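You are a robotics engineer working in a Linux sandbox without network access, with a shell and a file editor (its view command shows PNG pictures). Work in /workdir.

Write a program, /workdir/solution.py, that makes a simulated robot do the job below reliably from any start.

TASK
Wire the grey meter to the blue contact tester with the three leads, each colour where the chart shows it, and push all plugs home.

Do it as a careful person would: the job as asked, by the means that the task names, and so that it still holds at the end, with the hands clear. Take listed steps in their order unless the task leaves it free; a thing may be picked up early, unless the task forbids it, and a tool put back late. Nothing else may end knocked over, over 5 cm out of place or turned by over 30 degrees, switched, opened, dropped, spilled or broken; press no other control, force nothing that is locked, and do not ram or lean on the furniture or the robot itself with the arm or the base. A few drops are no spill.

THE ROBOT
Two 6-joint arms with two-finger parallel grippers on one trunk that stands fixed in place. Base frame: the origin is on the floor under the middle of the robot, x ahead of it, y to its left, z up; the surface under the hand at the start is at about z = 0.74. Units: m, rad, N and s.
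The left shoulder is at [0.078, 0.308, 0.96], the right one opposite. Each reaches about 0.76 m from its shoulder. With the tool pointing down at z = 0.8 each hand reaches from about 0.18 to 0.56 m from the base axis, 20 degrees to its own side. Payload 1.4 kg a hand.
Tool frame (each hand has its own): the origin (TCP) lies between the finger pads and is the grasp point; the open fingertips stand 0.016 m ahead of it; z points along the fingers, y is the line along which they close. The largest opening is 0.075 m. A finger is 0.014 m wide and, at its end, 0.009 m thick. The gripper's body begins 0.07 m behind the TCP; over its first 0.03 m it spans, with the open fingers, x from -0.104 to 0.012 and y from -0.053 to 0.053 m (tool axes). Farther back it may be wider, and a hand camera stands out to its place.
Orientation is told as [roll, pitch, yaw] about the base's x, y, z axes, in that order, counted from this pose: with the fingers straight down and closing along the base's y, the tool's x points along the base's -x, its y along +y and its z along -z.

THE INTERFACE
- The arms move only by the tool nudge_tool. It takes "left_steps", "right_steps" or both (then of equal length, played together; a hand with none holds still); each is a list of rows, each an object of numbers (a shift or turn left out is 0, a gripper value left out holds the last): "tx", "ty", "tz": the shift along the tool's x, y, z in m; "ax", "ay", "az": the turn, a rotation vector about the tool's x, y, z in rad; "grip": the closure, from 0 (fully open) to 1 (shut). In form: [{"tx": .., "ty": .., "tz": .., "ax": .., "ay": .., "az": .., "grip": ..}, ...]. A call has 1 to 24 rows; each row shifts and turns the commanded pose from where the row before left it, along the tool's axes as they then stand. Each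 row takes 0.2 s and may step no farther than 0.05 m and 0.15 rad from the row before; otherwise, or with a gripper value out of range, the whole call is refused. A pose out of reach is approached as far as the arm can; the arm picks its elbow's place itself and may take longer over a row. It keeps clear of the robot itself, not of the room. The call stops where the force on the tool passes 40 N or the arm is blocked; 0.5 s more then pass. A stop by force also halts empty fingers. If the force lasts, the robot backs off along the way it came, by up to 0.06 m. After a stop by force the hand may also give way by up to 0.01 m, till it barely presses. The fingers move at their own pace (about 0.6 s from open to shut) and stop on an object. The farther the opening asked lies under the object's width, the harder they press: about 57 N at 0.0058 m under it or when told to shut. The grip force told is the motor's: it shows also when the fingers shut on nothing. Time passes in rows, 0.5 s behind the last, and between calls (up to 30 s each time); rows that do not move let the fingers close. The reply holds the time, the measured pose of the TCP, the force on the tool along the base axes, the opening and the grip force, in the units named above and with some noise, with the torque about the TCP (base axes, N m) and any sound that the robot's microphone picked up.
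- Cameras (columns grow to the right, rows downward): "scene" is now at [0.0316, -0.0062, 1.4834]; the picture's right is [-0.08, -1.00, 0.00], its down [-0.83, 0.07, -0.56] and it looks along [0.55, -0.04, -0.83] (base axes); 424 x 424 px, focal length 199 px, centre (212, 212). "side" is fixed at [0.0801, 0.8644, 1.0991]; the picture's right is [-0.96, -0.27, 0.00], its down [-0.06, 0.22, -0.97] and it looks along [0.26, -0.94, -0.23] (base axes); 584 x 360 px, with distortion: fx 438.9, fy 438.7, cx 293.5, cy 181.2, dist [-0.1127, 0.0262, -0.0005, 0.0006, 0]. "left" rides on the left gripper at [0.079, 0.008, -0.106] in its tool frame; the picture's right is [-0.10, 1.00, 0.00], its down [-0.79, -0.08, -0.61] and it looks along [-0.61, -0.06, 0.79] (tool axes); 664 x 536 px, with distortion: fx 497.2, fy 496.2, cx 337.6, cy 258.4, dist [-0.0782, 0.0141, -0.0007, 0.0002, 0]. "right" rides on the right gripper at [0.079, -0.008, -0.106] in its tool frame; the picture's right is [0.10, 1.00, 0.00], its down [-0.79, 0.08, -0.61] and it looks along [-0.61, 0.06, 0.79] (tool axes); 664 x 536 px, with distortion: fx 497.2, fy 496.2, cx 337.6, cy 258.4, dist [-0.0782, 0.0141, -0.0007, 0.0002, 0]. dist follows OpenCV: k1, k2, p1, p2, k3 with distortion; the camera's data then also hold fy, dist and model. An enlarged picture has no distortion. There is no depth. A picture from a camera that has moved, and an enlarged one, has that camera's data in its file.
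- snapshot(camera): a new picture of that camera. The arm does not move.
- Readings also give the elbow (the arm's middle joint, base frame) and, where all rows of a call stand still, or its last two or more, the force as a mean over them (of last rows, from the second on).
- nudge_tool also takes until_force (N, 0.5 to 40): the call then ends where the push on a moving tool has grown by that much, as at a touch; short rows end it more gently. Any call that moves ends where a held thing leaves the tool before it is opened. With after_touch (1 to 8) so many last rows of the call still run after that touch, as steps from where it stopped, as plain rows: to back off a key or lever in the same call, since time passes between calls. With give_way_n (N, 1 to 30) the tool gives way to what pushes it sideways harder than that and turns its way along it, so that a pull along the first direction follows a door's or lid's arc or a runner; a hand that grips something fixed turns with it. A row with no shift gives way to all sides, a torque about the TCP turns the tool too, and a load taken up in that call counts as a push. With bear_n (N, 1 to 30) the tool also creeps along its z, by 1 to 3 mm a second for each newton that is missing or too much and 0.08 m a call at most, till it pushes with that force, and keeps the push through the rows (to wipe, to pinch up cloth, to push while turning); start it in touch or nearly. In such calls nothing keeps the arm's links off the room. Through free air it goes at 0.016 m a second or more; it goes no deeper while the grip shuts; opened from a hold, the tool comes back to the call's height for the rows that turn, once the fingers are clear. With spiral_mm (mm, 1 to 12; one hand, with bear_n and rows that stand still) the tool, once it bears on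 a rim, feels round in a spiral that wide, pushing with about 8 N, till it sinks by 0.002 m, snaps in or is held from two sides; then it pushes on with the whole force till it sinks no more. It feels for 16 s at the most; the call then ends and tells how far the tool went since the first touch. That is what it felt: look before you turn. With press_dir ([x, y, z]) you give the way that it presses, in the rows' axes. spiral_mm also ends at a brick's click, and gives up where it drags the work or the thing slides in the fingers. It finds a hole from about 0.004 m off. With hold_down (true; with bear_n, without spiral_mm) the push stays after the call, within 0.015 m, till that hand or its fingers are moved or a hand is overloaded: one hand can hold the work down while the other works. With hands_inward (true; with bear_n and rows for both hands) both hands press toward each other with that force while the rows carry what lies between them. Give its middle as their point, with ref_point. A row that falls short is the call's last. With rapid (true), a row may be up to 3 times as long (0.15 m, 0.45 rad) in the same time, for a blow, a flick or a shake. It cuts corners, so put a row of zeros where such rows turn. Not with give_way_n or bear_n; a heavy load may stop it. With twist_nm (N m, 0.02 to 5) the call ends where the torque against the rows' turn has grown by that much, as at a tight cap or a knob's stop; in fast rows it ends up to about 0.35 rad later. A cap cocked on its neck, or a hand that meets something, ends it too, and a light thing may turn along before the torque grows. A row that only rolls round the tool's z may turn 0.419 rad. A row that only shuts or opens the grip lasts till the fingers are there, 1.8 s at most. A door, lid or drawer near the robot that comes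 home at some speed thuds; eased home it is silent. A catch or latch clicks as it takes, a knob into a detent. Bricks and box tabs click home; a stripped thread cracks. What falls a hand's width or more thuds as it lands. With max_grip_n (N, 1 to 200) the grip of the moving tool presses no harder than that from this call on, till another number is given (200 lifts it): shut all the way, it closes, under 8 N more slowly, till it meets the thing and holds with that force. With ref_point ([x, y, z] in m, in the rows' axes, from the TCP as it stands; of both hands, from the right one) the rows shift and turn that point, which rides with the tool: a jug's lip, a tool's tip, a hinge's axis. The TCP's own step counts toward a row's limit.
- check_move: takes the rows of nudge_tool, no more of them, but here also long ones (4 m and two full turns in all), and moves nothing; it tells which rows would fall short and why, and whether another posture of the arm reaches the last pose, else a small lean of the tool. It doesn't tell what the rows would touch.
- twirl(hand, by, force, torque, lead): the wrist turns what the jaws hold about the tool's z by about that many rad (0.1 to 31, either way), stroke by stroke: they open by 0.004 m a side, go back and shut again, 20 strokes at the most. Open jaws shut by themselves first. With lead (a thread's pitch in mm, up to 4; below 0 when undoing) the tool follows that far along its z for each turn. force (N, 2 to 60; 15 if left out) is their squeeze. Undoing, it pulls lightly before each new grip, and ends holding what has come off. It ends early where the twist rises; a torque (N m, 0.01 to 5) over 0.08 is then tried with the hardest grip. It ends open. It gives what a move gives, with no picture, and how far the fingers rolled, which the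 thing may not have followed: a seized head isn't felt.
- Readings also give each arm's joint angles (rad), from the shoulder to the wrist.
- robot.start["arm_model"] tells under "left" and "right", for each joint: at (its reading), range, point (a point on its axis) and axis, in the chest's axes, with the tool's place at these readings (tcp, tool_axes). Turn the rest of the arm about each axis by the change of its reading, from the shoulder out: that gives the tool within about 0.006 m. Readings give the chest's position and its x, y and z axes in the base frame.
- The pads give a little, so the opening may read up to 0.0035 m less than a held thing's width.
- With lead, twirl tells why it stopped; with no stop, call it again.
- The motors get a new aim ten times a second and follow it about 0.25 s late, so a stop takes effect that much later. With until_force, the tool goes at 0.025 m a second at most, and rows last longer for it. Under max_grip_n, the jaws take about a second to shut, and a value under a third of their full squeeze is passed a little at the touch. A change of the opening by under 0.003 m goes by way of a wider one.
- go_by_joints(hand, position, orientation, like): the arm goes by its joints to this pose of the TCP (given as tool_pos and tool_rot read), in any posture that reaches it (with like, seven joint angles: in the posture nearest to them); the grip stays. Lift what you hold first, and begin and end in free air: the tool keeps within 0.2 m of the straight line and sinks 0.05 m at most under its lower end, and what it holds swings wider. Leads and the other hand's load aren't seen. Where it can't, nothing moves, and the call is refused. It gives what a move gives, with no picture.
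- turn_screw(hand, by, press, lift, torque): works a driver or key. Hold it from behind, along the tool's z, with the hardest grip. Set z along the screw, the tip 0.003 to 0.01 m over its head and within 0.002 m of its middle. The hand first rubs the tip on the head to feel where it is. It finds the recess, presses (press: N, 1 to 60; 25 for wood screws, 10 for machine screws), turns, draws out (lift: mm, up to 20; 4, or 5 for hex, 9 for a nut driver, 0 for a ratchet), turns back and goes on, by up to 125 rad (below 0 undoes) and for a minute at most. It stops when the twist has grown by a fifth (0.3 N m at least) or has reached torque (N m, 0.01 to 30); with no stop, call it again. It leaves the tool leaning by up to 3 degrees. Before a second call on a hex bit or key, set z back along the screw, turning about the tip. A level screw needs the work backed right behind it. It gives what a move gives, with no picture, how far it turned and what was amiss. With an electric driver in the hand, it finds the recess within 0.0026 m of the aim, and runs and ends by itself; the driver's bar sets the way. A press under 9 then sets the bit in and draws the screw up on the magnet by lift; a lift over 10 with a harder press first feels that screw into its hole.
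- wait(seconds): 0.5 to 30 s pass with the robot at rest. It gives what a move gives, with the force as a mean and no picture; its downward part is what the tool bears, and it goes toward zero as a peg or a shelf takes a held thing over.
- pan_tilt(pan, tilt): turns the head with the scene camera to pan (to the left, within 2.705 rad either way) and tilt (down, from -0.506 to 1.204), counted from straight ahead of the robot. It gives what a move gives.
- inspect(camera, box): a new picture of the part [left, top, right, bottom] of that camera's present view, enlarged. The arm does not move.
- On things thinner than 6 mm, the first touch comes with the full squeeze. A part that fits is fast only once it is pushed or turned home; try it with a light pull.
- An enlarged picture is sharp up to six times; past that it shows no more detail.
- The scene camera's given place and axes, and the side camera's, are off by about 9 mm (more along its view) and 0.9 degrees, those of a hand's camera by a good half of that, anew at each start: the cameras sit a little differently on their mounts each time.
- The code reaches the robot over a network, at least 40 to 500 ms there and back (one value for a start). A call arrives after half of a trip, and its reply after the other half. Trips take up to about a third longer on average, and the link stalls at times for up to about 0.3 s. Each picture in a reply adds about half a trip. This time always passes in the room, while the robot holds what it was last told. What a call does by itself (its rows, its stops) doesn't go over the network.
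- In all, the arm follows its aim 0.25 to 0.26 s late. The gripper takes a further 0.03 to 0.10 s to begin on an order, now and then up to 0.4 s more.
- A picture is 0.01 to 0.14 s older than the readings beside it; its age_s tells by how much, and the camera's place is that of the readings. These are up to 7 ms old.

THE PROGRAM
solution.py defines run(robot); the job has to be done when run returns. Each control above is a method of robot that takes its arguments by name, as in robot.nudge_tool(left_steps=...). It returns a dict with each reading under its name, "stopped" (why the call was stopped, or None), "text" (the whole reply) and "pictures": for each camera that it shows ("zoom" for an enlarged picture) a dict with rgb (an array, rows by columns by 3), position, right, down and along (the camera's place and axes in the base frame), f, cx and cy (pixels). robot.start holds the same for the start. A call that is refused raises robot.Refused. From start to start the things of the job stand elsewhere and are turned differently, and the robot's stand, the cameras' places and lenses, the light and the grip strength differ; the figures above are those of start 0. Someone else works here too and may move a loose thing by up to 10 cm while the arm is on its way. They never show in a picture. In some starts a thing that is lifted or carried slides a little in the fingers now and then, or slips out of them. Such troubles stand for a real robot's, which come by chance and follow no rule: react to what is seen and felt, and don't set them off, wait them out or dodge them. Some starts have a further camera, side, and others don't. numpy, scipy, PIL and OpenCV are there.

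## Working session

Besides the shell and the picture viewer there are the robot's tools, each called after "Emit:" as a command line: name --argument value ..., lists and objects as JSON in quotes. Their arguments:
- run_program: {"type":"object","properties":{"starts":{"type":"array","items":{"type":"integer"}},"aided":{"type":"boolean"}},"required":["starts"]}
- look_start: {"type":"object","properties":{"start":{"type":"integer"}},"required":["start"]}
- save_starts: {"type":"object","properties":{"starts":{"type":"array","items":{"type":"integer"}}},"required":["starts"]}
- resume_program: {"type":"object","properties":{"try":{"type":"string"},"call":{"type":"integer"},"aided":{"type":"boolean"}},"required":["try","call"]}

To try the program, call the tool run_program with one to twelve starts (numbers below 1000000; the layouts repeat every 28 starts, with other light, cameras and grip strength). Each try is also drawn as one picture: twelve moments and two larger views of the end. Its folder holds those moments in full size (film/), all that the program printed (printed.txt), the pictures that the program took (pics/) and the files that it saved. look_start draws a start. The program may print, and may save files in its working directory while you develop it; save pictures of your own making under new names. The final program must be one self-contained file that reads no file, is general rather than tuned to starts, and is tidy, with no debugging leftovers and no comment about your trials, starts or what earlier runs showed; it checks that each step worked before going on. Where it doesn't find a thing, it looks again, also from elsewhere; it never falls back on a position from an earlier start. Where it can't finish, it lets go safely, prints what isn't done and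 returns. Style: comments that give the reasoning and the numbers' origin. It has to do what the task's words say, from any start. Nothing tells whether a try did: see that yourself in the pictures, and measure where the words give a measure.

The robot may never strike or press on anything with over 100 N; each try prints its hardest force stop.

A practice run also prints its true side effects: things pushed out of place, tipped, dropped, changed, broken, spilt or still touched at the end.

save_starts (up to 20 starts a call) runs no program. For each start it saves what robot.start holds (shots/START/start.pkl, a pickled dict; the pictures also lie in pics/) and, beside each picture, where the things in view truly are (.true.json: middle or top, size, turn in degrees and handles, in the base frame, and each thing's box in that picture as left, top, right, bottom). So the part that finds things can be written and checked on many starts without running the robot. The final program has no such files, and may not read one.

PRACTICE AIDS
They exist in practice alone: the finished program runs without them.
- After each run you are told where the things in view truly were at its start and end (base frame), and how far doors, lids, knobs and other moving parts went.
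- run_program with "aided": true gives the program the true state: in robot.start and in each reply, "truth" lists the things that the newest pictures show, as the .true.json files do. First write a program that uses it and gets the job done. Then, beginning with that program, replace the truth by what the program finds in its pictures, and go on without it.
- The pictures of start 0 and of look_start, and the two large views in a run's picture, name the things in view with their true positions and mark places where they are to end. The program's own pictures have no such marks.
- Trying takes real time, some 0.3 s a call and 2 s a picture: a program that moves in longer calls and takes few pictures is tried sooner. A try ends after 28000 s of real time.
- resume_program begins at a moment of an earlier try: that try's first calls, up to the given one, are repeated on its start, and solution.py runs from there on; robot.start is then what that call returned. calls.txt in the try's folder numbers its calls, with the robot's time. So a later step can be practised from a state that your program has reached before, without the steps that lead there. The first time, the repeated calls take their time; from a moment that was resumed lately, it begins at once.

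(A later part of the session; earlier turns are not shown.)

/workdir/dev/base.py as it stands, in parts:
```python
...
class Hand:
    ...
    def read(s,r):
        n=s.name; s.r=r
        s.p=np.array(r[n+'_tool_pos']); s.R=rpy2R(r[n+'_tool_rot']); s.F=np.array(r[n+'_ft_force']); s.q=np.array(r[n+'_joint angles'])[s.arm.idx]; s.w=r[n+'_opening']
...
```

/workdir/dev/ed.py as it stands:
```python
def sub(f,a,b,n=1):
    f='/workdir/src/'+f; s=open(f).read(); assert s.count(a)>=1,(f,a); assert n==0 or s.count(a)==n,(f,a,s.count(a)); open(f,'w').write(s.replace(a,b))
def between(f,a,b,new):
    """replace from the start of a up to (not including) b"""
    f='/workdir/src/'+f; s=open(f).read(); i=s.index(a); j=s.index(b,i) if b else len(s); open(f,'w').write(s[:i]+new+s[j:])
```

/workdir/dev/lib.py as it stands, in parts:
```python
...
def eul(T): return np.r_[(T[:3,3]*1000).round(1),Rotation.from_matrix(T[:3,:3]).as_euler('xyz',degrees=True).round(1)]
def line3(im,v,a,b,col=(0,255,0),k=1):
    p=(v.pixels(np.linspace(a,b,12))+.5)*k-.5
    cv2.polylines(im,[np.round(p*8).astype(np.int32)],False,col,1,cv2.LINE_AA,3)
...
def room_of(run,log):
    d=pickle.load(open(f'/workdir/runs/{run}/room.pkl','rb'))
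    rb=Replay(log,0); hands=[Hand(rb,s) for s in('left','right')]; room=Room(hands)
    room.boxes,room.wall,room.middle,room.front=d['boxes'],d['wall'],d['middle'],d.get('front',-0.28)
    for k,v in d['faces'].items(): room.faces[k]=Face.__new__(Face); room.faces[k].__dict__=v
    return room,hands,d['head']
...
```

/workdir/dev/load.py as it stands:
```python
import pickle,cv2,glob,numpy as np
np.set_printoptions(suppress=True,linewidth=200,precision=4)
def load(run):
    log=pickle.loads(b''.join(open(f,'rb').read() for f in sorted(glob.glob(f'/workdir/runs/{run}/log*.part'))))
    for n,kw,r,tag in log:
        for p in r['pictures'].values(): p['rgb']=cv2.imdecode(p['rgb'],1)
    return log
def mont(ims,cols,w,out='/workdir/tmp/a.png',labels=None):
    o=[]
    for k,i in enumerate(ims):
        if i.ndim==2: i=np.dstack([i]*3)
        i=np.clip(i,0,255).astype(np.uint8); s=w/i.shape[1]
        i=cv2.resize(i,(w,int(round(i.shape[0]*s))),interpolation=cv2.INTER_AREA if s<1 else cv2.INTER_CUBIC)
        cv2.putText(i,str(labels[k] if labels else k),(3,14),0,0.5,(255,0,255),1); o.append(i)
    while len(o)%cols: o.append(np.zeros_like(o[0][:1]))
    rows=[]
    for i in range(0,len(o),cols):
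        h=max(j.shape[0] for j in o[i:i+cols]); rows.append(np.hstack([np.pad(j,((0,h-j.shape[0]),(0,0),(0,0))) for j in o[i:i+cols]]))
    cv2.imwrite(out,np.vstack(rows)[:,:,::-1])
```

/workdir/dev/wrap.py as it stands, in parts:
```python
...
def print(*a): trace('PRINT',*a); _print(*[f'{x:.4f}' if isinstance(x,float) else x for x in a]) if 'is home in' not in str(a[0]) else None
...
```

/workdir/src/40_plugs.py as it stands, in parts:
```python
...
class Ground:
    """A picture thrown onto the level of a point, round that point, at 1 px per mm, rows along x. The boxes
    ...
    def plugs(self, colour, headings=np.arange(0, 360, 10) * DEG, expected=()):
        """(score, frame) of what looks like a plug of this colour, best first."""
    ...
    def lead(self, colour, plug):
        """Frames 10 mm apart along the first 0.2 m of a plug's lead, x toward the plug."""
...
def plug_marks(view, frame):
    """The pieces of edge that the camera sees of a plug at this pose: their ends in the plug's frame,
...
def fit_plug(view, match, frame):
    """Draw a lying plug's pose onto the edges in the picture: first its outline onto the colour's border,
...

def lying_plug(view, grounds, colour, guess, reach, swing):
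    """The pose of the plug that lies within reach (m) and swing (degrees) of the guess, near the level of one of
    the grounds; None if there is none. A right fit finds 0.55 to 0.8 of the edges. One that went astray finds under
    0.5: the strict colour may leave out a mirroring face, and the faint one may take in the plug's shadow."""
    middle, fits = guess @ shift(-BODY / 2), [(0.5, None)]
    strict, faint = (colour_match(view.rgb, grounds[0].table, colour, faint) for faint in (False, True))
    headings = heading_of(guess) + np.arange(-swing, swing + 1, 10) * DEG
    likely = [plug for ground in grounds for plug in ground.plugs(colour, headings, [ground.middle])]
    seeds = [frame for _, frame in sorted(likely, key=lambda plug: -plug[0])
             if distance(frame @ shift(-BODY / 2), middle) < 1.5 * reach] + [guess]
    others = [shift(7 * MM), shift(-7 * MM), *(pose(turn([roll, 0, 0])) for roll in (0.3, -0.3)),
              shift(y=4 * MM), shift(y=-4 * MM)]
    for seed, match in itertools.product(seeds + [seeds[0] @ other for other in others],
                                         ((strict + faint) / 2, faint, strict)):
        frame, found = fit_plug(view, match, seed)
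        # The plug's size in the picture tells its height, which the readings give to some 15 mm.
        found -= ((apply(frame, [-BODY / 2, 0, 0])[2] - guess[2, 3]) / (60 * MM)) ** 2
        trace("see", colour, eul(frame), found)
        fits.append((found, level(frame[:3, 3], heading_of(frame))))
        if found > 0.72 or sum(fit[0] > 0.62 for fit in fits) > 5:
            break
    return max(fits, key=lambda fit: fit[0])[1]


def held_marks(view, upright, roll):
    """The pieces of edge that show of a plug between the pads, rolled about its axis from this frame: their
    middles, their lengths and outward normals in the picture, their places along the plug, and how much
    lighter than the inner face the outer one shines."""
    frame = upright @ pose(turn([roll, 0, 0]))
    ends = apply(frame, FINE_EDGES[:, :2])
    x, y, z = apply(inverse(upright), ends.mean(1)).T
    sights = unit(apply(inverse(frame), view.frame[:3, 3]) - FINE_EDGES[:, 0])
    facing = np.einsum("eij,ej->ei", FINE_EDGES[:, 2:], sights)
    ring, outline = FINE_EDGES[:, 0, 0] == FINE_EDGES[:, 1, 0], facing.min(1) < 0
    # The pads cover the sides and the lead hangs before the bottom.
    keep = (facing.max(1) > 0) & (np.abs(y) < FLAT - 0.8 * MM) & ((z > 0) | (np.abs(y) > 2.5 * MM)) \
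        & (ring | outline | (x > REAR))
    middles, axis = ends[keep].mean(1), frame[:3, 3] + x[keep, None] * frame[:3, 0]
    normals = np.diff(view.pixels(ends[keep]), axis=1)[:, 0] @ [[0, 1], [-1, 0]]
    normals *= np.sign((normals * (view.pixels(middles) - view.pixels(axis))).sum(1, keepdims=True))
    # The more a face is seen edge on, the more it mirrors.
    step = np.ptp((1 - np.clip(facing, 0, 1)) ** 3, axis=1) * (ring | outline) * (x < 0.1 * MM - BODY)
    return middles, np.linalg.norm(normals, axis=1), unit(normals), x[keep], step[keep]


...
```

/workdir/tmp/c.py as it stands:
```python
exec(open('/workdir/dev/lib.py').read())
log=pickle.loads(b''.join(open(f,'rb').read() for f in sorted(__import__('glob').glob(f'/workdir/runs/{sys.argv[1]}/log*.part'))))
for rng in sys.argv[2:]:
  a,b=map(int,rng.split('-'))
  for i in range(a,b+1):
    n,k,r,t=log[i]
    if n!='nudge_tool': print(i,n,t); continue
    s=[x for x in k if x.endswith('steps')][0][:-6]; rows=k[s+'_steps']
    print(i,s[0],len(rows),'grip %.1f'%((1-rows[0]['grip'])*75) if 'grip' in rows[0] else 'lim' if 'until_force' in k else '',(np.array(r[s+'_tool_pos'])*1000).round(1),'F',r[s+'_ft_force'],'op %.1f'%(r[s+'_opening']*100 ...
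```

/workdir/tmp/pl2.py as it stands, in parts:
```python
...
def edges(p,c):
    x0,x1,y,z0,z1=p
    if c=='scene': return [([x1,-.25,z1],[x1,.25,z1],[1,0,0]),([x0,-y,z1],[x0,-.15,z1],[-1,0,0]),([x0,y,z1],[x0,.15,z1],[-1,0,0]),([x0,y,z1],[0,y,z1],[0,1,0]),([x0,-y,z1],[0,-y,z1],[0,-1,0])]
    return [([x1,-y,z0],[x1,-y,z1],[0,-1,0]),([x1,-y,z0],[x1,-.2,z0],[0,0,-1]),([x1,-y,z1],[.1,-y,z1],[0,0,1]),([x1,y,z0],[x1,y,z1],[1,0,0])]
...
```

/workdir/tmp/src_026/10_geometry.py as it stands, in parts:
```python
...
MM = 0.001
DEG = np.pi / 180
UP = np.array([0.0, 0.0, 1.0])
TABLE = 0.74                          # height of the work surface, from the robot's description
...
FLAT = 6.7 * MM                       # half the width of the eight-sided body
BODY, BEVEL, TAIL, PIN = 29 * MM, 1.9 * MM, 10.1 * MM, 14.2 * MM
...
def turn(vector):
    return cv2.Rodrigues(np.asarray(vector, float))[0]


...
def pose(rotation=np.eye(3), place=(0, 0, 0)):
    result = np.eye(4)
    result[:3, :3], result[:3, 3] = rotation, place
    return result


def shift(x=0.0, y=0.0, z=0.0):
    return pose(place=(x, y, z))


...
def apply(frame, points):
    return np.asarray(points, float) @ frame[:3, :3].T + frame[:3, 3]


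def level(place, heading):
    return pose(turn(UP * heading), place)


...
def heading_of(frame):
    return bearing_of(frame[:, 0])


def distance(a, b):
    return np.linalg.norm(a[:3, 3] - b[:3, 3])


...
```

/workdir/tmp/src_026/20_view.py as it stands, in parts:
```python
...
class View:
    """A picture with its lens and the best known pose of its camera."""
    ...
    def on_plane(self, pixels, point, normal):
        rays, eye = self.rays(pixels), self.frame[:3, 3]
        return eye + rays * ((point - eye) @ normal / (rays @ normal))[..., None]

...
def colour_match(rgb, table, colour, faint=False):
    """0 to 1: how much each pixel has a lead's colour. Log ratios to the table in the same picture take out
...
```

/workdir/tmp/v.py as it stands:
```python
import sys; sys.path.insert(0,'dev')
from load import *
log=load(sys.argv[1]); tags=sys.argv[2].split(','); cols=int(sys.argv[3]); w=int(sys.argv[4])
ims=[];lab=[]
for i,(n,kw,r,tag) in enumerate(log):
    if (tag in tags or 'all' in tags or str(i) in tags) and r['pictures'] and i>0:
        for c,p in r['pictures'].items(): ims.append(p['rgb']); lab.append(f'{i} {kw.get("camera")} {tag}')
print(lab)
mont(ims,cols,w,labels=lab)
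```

```bash
cd /workdir && cat tmp/sp2.py; cat dev/wrap.py; sed -n 1,200p src/20_view.py | sed -n '/def colour_match/,/^def peaks/p'
```

```text
exec(open('/workdir/dev/lib.py').read())
ims=[]
for a in sys.argv[1:]:
    run,i=a.split(':'); log=load(run); room,hands,head=room_of(run,log); r=log[int(i)][2]
    st=r['state']; v=View(list(r['pictures'].values())[0],st['frame']); h=hands[st['side']=='right']
    h.read=st['pose']; h.opening=st['opening']; room.boxes=st['boxes']; col=st['job'][0]
    c=v.on_plane(v.size/2,UP*(TABLE+FLAT),UP); g=Ground(v,c,0.088,room,[h]); print(g.table,[(round(s,2),eul(f)) for s,f in g.plugs(col,heading_of(st['pose']@AHEAD)+np.arange(-50,51,10)*DEG,[c])],c)
    ims+=[v.rgb,colour_match(v.rgb,g.table,col)*255,g.match[col]*155+g.shown*100]
mont(ims,6,260)


# ---- development wrapper
import pickle,time,traceback
_R=[None]; _T=[]; RES=[]
def eul(T): return np.r_[(T[:3,3]*1000).round(1),Rotation.from_matrix(T[:3,:3]).as_euler('xyz',degrees=True).round(1)]
def trace(*a):
    s=' '.join(f'{x:.2f}' if isinstance(x,float) else str(x) for x in a)
    _T.append(f'[{len(_R[0].log)-1}] '+s)
_look=Hand.look
def _look2(self,at=None):
    import sys
    _R[0].tag=sys._getframe(1).f_code.co_name
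    v=_look(self,at); _R[0].log[-1][2]['state']=dict(frame=v.frame,pose=self.pose,held=self.held,opening=self.opening,tilt=self.tilt,offset=self.offset,side=self.side,boxes=dict(_R[1].room.boxes),job=_R[2]); _R[0].tag=''; return v
Hand.look=_look2
_pick=Wiring.pick
def _pick2(self,job,plug,plan):
    _R[2]=tuple(job); return _pick(self,job,plug,plan)
Wiring.pick=_pick2
_print=print
def print(*a): trace('PRINT',*a); _print(*[f'{x:.4f}' if isinstance(x,float) else x for x in a]) if 'is home in' not in str(a[0]) else None
def run(robot):
    np.set_printoptions(suppress=True,linewidth=200,precision=1)
    robot=Logged(robot); W=Wiring(robot); _R[:]=[robot,W,None]; t=time.process_time()
    try: W.work()
    except Exception: _print(traceback.format_exc()[-700:])
    finally:
        _print('seated',len(W.room.seated),'cpu %.0f'%(time.process_time()-t)); robot.dump(); open('trace.txt','w').write('\n'.join(_T)+'\n')
        pickle.dump(dict(front=W.room.front,boxes=W.room.boxes,wall=W.room.wall,middle=W.room.middle,head=W.head_error,res=RES,faces={k:f.__dict__ for k,f in W.room.faces.items()}),open('room.pkl','wb'))
def colour_match(rgb, table, colour, faint=False):
    """0 to 1: how much each pixel has a lead's colour. Log ratios to the table in the same picture take out
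    light and colour cast. Red and yellow leads reach 1.1 and more, well over brass and the tan wall. Black
    plastic may shine as light as a shadow, but is 0.25 bluer than the tan table; the blue paint is 1 bluer.
    With faint, a plug's side faces count too, which mirror the table and keep little of their own hue."""
    red, green, blue = np.moveaxis(np.log((rgb + 8) / (table + 8)), -1, 0)
    gain = 1.7 if faint else 1
    if colour == "red":
        return ramp(gain * (red - np.maximum(green, blue)), 0.25, 0.65)
    if colour == "yellow":
        return ramp(gain * (np.minimum(red, green) - blue), 0.35, 0.85)
    bluish = ramp(-blue, 0.15, 0.4) * ramp(blue - red, 0.03, 0.14) * ramp(blue - red, 0.7, 0.5)
    return np.maximum(bluish, faint * ramp(-np.maximum(red, blue), 0.35, 0.7))
```

```bash
cd /workdir && cat > tmp/sp3.py <<'E'
exec(open('/workdir/dev/lib.py').read())
import re
def trace(*a): pass
ims=[]
for a in sys.argv[1:]:
    run,i=a.split(':'); log=load(run); room,hands,head=room_of(run,log); r=log[int(i)][2]
    st=r['state']; v=View(list(r['pictures'].values())[0],st['frame']); h=hands[st['side']=='right']
    h.read=st['pose']; h.opening=st['opening']; room.boxes=st['boxes']; col=st['job'][0]
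    fits=[]
    for l in open(f'/workdir/runs/{run}/trace.txt'):
        m=re.match(r'\[(\d+)\] see \w+ \[(.*?)\] (\S+)',l)
        if m and m[1]==i: fits.append((float(m[3]),np.array(m[2].split(),float)))
    fits.sort(key=lambda f:-f[0])
    c=v.on_plane(v.size/2,UP*(TABLE+FLAT),UP); g=Ground(v,c,0.088,room,[h])
    print(a,g.table,[(round(float(s),2),eul(f)[[0,1,5]]) for s,f in g.plugs(col,fits[0][1][5]*DEG+np.arange(-20,21,10)*DEG,[c])],fits[0])
    im=np.ascontiguousarray(np.clip(v.rgb*1.6,0,255).astype(np.uint8))
    f=pose(Rotation.from_euler('xyz',fits[0][1][3:],degrees=True).as_matrix(),fits[0][1][:3]*MM)
    for p in plug_marks(v,f)[0]: line3(im,v,*apply(f,p))
    ims+=[im,colour_match(v.rgb,g.table,col)*255,colour_match(v.rgb,g.table,col,True)*255]
mont(ims,6,300)
E
grep -H "does not show" runs/02[2-7]*/trace.txt | sed -E 's/runs.(.*).trace.txt:\[([0-9]+)\].*/\1:\2/' | tr '\n' ' '; python3 tmp/sp3.py $(grep -H "does not show" runs/02[2-7]*/trace.txt | sed -E 's/runs.(.*).trace.txt:\[([0-9]+)\].*/\1:\2/')
```

```text
023_start132:33 025_start150:58 025_start156:25 025_start160:105 025_start164:27 026_start176:497 026_start176:508 026_start176:518 027_start300:31 027_start300:45 027_start300:59 023_start132:33 [120.99 121.   114.81] [] (0.36, array([ 174.7, -484. ,  747.2,   -0.9,    3.5,  -44.2]))
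025_start150:58 [137.97 130.22 116.07] [] (0.0, array([ 448.3, -221.2,  746.7,    0. ,    0. ,    0. ]))
025_start156:25 [92.97 87.16 76.62] [(0.78, array([ 172.7, -573.2,  -50. ]))] (0.0, array([  96.4, -582.9,  746.7,   -0. ,   -0. ,  -50. ]))
025_start160:105 [150.32 139.87 120.29] [] (0.28, array([ 359.5, -132.8,  744.1,   -5.6,   -2.5,   53.1]))
025_start164:27 [132.56 130.78 121.  ] [(0.98, array([ 192.1, -531.7,  -40. ]))] (0.0, array([ 238.4, -473.1,  746.7,    0. ,    0. ,  -40. ]))
026_start176:497 [109.   103.81  94.03] [(0.7, array([257.7, 357.2, 109.8]))] (0.41, array([254.6, 354.5, 749.6,   5.2,   5. , 109.8]))
026_start176:508 [104.38  99.21  89.71] [(0.69, array([257.2, 353.7, 113.3]))] (0.38, array([253.3, 374.1, 743.5,  -3.2,   8.9, 103.3]))
026_start176:518 [98.34 93.79 84.75] [(0.69, array([255.7, 358.2, 109.6]))] (0.36, array([253.3, 355.1, 749.5,   6.4,   4.9, 109.6]))
027_start300:31 [100.18  89.76  72.28] [] (0.4, array([ 178.6, -481.6,  746.2,   15.6,   -3.2,  -41.6]))
027_start300:45 [109.95  96.69  75.17] [] (0.44, array([ 182.6, -472.4,  748. ,   17.5,    0.8,  -42.9]))
027_start300:59 [104.89  92.06  70.94] [] (0.37, array([ 187.2, -469.1,  743.9,  -13.9,   -1.1,  -42.3]))
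```

View /workdir/tmp/a.png

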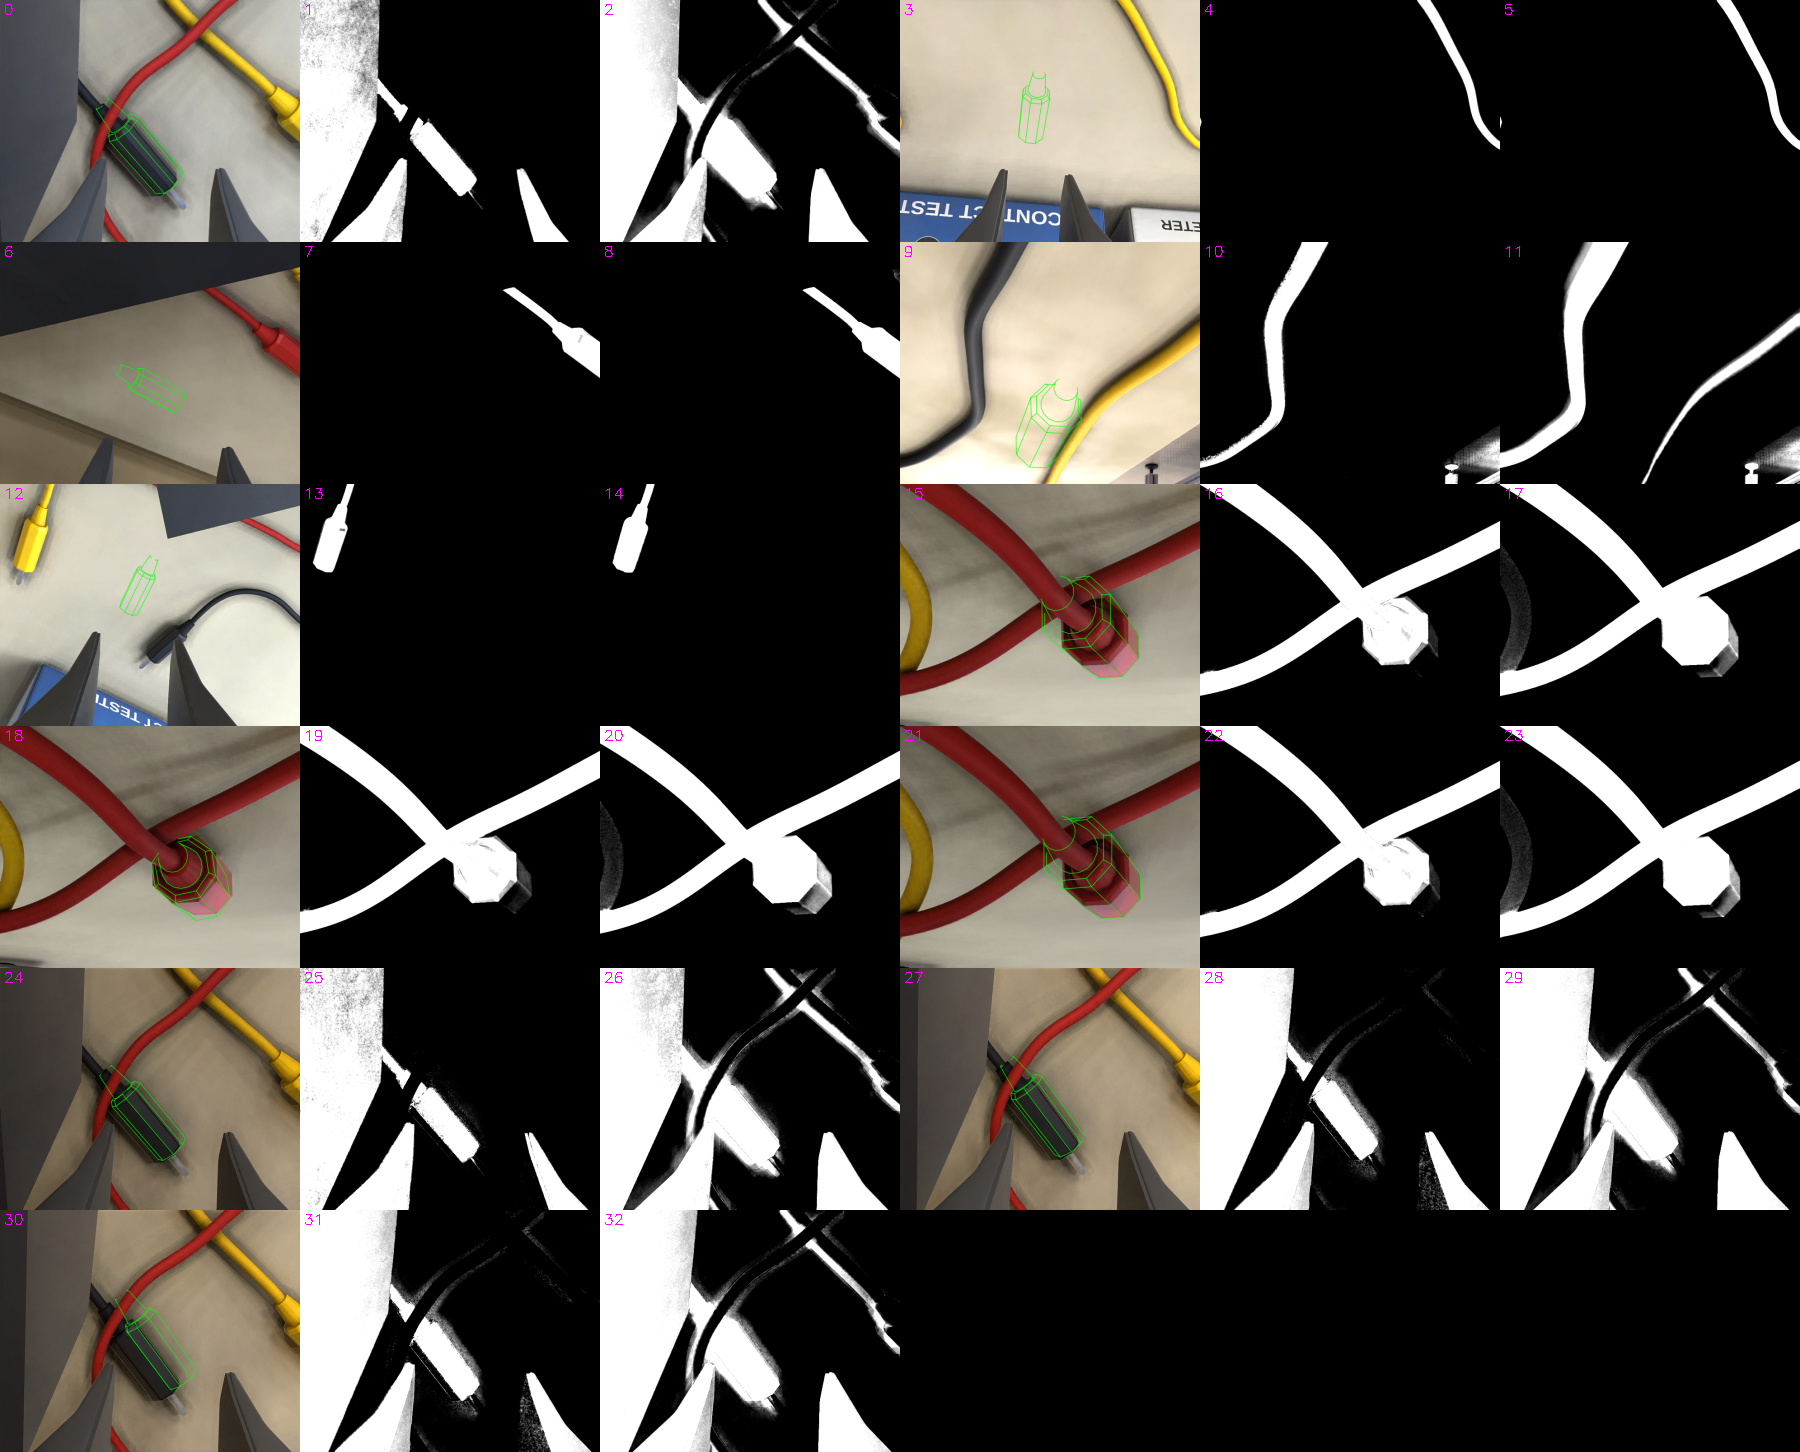

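```bash
cd /workdir && python3 - <<'E'
exec(open('/workdir/dev/ed.py').read())
between('40_plugs.py','def lying_plug(','def held_marks(','''def lying_plug(view, grounds, colour, guess, reach, swing):
    """The share of its edges that shows and the pose of the plug that lies within reach (m) and swing (degrees) of
    the guess, near the level of one of the grounds. A fit may go astray, since the strict colour may leave out a
    mirroring face and the faint one may take in the plug's shadow: then it is begun anew round the best so far."""
    def seeds():
        for _, frame in sorted(likely, key=lambda plug: -plug[0]):
            if distance(frame @ shift(-BODY / 2), guess @ shift(-BODY / 2)) < 1.5 * reach:
                yield frame
        yield guess
        for step in (shift(7 * MM), shift(-7 * MM), shift(y=2 * MM), shift(y=-2 * MM), shift(y=4 * MM),
                     shift(y=-4 * MM), pose(turn([0.3, 0, 0])), pose(turn([-0.3, 0, 0]))):
            yield max(fits, key=lambda fit: fit[0])[1] @ step
    strict, faint = (colour_match(view.rgb, grounds[0].table, colour, faint) for faint in (False, True))
    headings = heading_of(guess) + np.arange(-swing, swing + 1, 10) * DEG
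    likely, fits = [plug for ground in grounds for plug in ground.plugs(colour, headings, [ground.middle])], []
    for seed, match in ((seed, match) for seed in seeds() for match in ((strict + faint) / 2, faint, strict)):
        frame, found = fit_plug(view, match, seed)
        # The plug's size in the picture tells its height, which the readings give to some 15 mm.
        found -= ((apply(frame, [-BODY / 2, 0, 0])[2] - guess[2, 3]) / (60 * MM)) ** 2
        trace("see", colour, eul(frame), found)
        fits.append((found, level(frame[:3, 3], heading_of(frame))))
        if found > 0.72 or sum(fit[0] > 0.62 for fit in fits) > 5:
            break
    return max(fits, key=lambda fit: fit[0])


''')
E
cat > tmp/sp4.py <<'E'
exec(open('/workdir/dev/lib.py').read())
import re
def trace(*a): pass
new=lying_plug
src=open('/workdir/tmp/src_026/40_plugs.py').read(); exec(src[src.index('def lying_plug('):src.index('def held_marks(')].replace('[(0.5, None)]','[]').replace('fit[0])[1]','fit[0])')); old=lying_plug
ims=[]
for a in sys.argv[1:]:
    run,i=a.split(':'); log=load(run); room,hands,head=room_of(run,log); r=log[int(i)][2]
    st=r['state']; v=View(list(r['pictures'].values())[0],st['frame']); h=hands[st['side']=='right']
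    h.read=st['pose']; h.opening=st['opening']; room.boxes=st['boxes']; col=st['job'][0]
    fits=[]
    for l in open(f'/workdir/runs/{run}/trace.txt'):
        m=re.match(r'\[(\d+)\] JOB .*?\[(.*?)\]',l)
        if m and int(m[1])<int(i): job=np.array(m[2].split(),float); fits=[]
        m=re.match(r'\[(\d+)\] see \w+ \[(.*?)\] (\S+)',l)
        if m and int(m[1])<int(i): fits.append((float(m[3]),np.array(m[2].split(),float)))
    guess=level(job[:3]*MM,job[5]*DEG)@shift(-BODY/2); c=guess[:3,3]
    guess=level(c,max(fits,key=lambda f:f[0])[1][5]*DEG)@shift(BODY/2)
    gs=[Ground(v,c+u*MM*UP,0.088,room,[h]) for u in (0,9,-9)]
    for fn in (old,new):
        s,f=fn(v,gs,col,guess,0.018,20); print(a,round(s,2),eul(f))
        im=np.ascontiguousarray(np.clip(v.rgb*1.6,0,255).astype(np.uint8))
        for p in plug_marks(v,f)[0]: line3(im,v,*apply(f,p))
        ims+=[im]
mont(ims,4,400)
E
python3 tmp/sp4.py 023_start132:33 026_start176:497 026_start176:508 026_start176:518 027_start300:31 027_start300:45 027_start300:59 026_start216:39
```

```text
023_start132:33 0.36 [ 174.7 -484.   747.2    0.     0.   -44.2]
023_start132:33 0.76 [ 173.3 -487.1  745.2    0.     0.   -43.4]
026_start176:497 0.41 [254.6 354.5 749.5   0.    0.  109.8]
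026_start176:497 0.42 [255.4 351.1 750.9   0.    0.  107.6]
026_start176:508 0.38 [253.3 374.2 743.5   0.    0.  103.4]
026_start176:508 0.78 [253.5 365.6 745.1   0.    0.  104. ]
026_start176:518 0.38 [252.7 358.2 748.6   0.    0.  111.4]
026_start176:518 0.37 [254.3 376.7 739.5   0.    0.   97.3]
027_start300:31 0.4 [ 178.6 -481.6  746.2    0.     0.   -41.6]
027_start300:31 0.71 [ 176.9 -483.5  745.9    0.     0.   -43. ]
027_start300:45 0.36 [ 183.4 -472.4  749.4    0.     0.   -41.5]
027_start300:45 0.74 [ 181.2 -474.9  747.4    0.     0.   -43.1]
027_start300:59 0.36 [ 187.2 -469.   744.     0.     0.   -42.4]
027_start300:59 0.73 [ 181.7 -474.6  746.7    0.     0.   -43.1]
026_start216:39 0.69 [ 478.3 -180.6  751.6    0.     0.   -45.3]
026_start216:39 0.73 [ 478.1 -180.4  751.7    0.     0.   -45.1]
```

View /workdir/tmp/a.png

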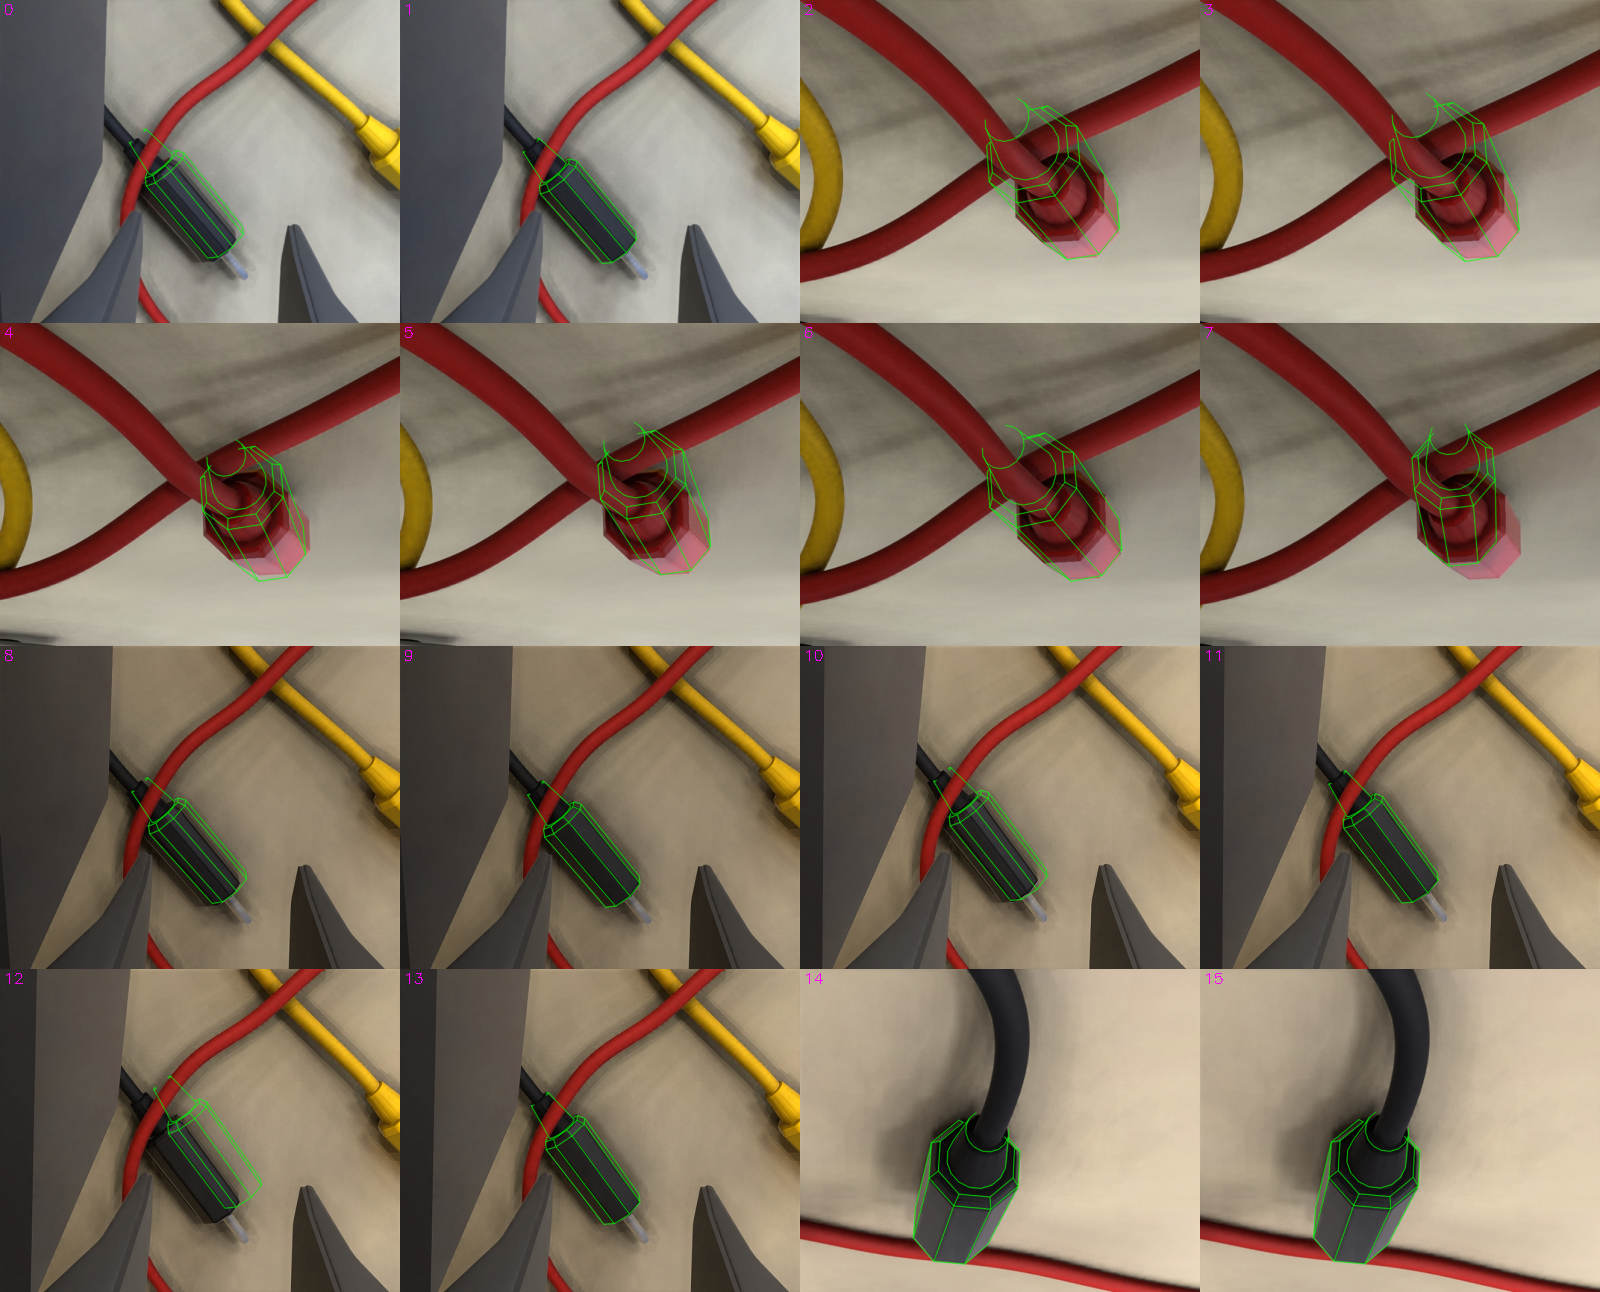

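```bash
cd /workdir && python3 - <<'E'
exec(open('/workdir/dev/ed.py').read())
between('40_plugs.py','def lying_plug(','def held_marks(','''def lying_plug(view, grounds, colour, guess, reach, swing):
    """The pose of the plug that lies within reach (m) and swing (degrees) of the guess, near the level of one of
    the grounds; None if there is none. A right fit finds 0.55 to 0.8 of the edges. One that went astray finds under
    0.5: the strict colour may leave out a mirroring face, and the faint one may take in the plug's shadow. So the
    fit is begun anew round the best one so far: shifted, rolled, and with the tail raised as if by another lead."""
    def best():
        return max(fits, key=lambda fit: fit[0])

    def seeds():
        for _, frame in sorted(likely, key=lambda plug: -plug[0]):
            if distance(frame @ shift(-BODY / 2), guess @ shift(-BODY / 2)) < 1.5 * reach:
                yield frame
        yield guess
        for step in [shift(x * MM, y * MM) for x, y in ((7, 0), (-7, 0), (0, 2), (0, -2), (0, 4), (0, -4))] \\
                + [pose(turn(vector)) for vector in ([0.3, 0, 0], [-0.3, 0, 0])] \\
                + [shift(x * MM) @ pose(turn([0, 0.22, 0])) for x in (0, 7, -7)]:
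            yield best()[1] @ step
    strict, faint = (colour_match(view.rgb, grounds[0].table, colour, faint) for faint in (False, True))
    headings = heading_of(guess) + np.arange(-swing, swing + 1, 10) * DEG
    likely, fits = [plug for ground in grounds for plug in ground.plugs(colour, headings, [ground.middle])], []
    for seed, match in ((seed, match) for seed in seeds() for match in ((strict + faint) / 2, faint, strict)):
        frame, found = fit_plug(view, match, seed)
        # The plug's size in the picture tells its height, which the readings give to some 15 mm.
        found -= ((apply(frame, [-BODY / 2, 0, 0])[2] - guess[2, 3]) / (60 * MM)) ** 2
        trace("see", colour, eul(frame), found)
        fits.append((found, level(frame[:3, 3], heading_of(frame))))
        if found > 0.72 or sum(fit[0] > 0.62 for fit in fits) > 5:
            break
    return best()[1] if best()[0] > 0.5 else None


''')
E
sed -i 's/^new=lying_plug/src=open("\/workdir\/src\/40_plugs.py").read(); exec(src[src.index("def lying_plug("):src.index("def held_marks(")].replace("best()[1] if best()[0] > 0.5 else None","best()")); new=lying_plug/' tmp/sp4.py
python3 tmp/sp4.py 026_start176:497 026_start176:508 026_start176:518 026_start176:529 025_start160:105;  python3 tmp/c.py 027_start272 684-746 | cut -c1-120 | awk 'NR%2==0'
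```

```text
026_start176:497 0.41 [254.6 354.5 749.5   0.    0.  109.8]
026_start176:497 0.81 [253.4 361.9 747.    0.    0.  104.1]
026_start176:508 0.38 [253.3 374.2 743.5   0.    0.  103.4]
026_start176:508 0.78 [253.5 365.6 745.1   0.    0.  104. ]
026_start176:518 0.38 [252.7 358.2 748.6   0.    0.  111.4]
026_start176:518 0.75 [252.2 362.1 747.1   0.    0.  104. ]
026_start176:529 0.39 [254.2 361.2 747.    0.    0.  111.3]
026_start176:529 0.79 [254.1 364.6 745.7   0.    0.  103.9]
025_start160:105 nan [ 402.6 -186.   746.7    0.     0.    59.1]
025_start160:105 nan [ 402.6 -186.   746.7    0.     0.    59.1]
685 r 2  [ 246.5 -501.4  800.3] F [-2.9, -1.9, 6.9] op 22.1 0.0  
687 r 1 grip 0.0 [ 247.9 -499.1  799.1] F [-0.3, -1.5, 6.1] op 12.3 59.3  
689 r 1  [ 248.6 -499.4  798.9] F [-5.6, 3.7, 9.8] op 12.0 58.8  
691 r 3  [ 249.1 -500.2  798.6] F [-6.6, 5.5, 14.7] op 12.0 58.7  
693 r 3  [ 249.8 -501.2  799.6] F [-11.1, 6.3, 11.3] op 12.0 58.6  
695 inspect check_held
697 r 1 grip 22.0 [ 244.8 -501.4  799.3] F [-5.2, -0.2, 14.7] op 21.7 0.0  
699 r 2  [ 245.4 -499.5  798.8] F [-4.6, -3.2, 10.8] op 21.7 0.0  
701 r 4  [ 248.5 -496.5  797.8] F [0.3, -2.4, 2.5] op 12.1 59.0  
703 r 3  [ 248.6 -497.   798.1] F [-1.1, -0.4, 2.3] op 12.1 59.5  
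705 r 3  [ 249.5 -497.6  798.2] F [-5.2, 2.1, 5.0] op 12.1 59.5  
707 r 3  [ 249.6 -499.   798.9] F [-7.6, 6.6, 7.8] op 12.1 59.2  
709 r 3  [ 250.9 -499.7  799.1] F [-11.9, 9.1, 3.2] op 12.1 58.9  
711 inspect check_held
713 r 1 grip 22.0 [ 244.3 -499.4  798.3] F [-8.1, 1.7, 17.3] op 21.4 0.0  
715 r 1  [ 244.7 -497.1  797.7] F [-5.9, -2.9, 11.3] op 21.4 0.0  
717 r 4  [ 247.9 -494.7  797. ] F [-3.7, -1.9, 9.5] op 11.8 59.1  
719 r 3  [ 248.8 -495.4  797.4] F [-3.0, -0.1, 7.7] op 11.8 59.1  
721 r 3  [ 249.2 -496.3  798. ] F [-5.7, 2.0, 6.9] op 11.8 58.7  
723 r 3  [ 250.  -497.6  798.8] F [-6.2, 4.2, 6.3] op 11.8 58.5  
725 r 2  [ 250.5 -497.8  798.7] F [-12.3, 9.6, 8.3] op 11.8 58.7  
727 r 19  [ 247.6 -494.9  797.6] F [-2.1, -1.4, 8.5] op 11.8 59.4  
729 snapshot see_socket
731 snapshot see_socket
733 r 1 grip 0.0 [ 245.4 -488.4  795.9] F [-1.4, -0.7, 8.0] op 11.7 58.8  
735 r 1  [ 246.2 -489.1  796. ] F [-7.9, 2.5, 13.5] op 11.6 59.0  
737 r 3  [ 246.5 -490.2  796.7] F [-6.0, 2.2, 11.5] op 11.7 58.8  
739 r 3  [ 246.9 -490.9  797. ] F [-10.5, 6.4, 11.8] op 11.6 58.7  
741 r 3  [ 247.7 -491.7  797.3] F [-10.4, 7.5, 17.1] op 11.6 59.3  
743 inspect check_held
745 r 6  [ 229.3 -480.4  840.7] F [0.2, 0.4, -0.3] op 21.9 0.1  /workdir/src/40_plugs.py:225: RuntimeWarning: Mean of empty slice.
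  return frame, 0.6 * found[outline].mean() + 0.4 * found[~outline].mean() / 0.6
numpy/_core/_methods.py:144: RuntimeWarning: invalid value encountered in scalar divide
  ret = ret.dtype.type(ret / rcount)
```

```bash
cd /workdir && python3 tmp/v.py 027_start272 658,659,681,682,695,696,711,712,728,729,743,744,760,761 4 450
```

```text
['658 right check_held', '659 right see_socket', '681 right check_held', '682 right see_socket', '695 right check_held', '696 right see_socket', '711 right check_held', '712 right see_socket', '728 right check_held', '729 right see_socket', '743 right check_held', '760 right see_socket', '761 right see_socket']
```

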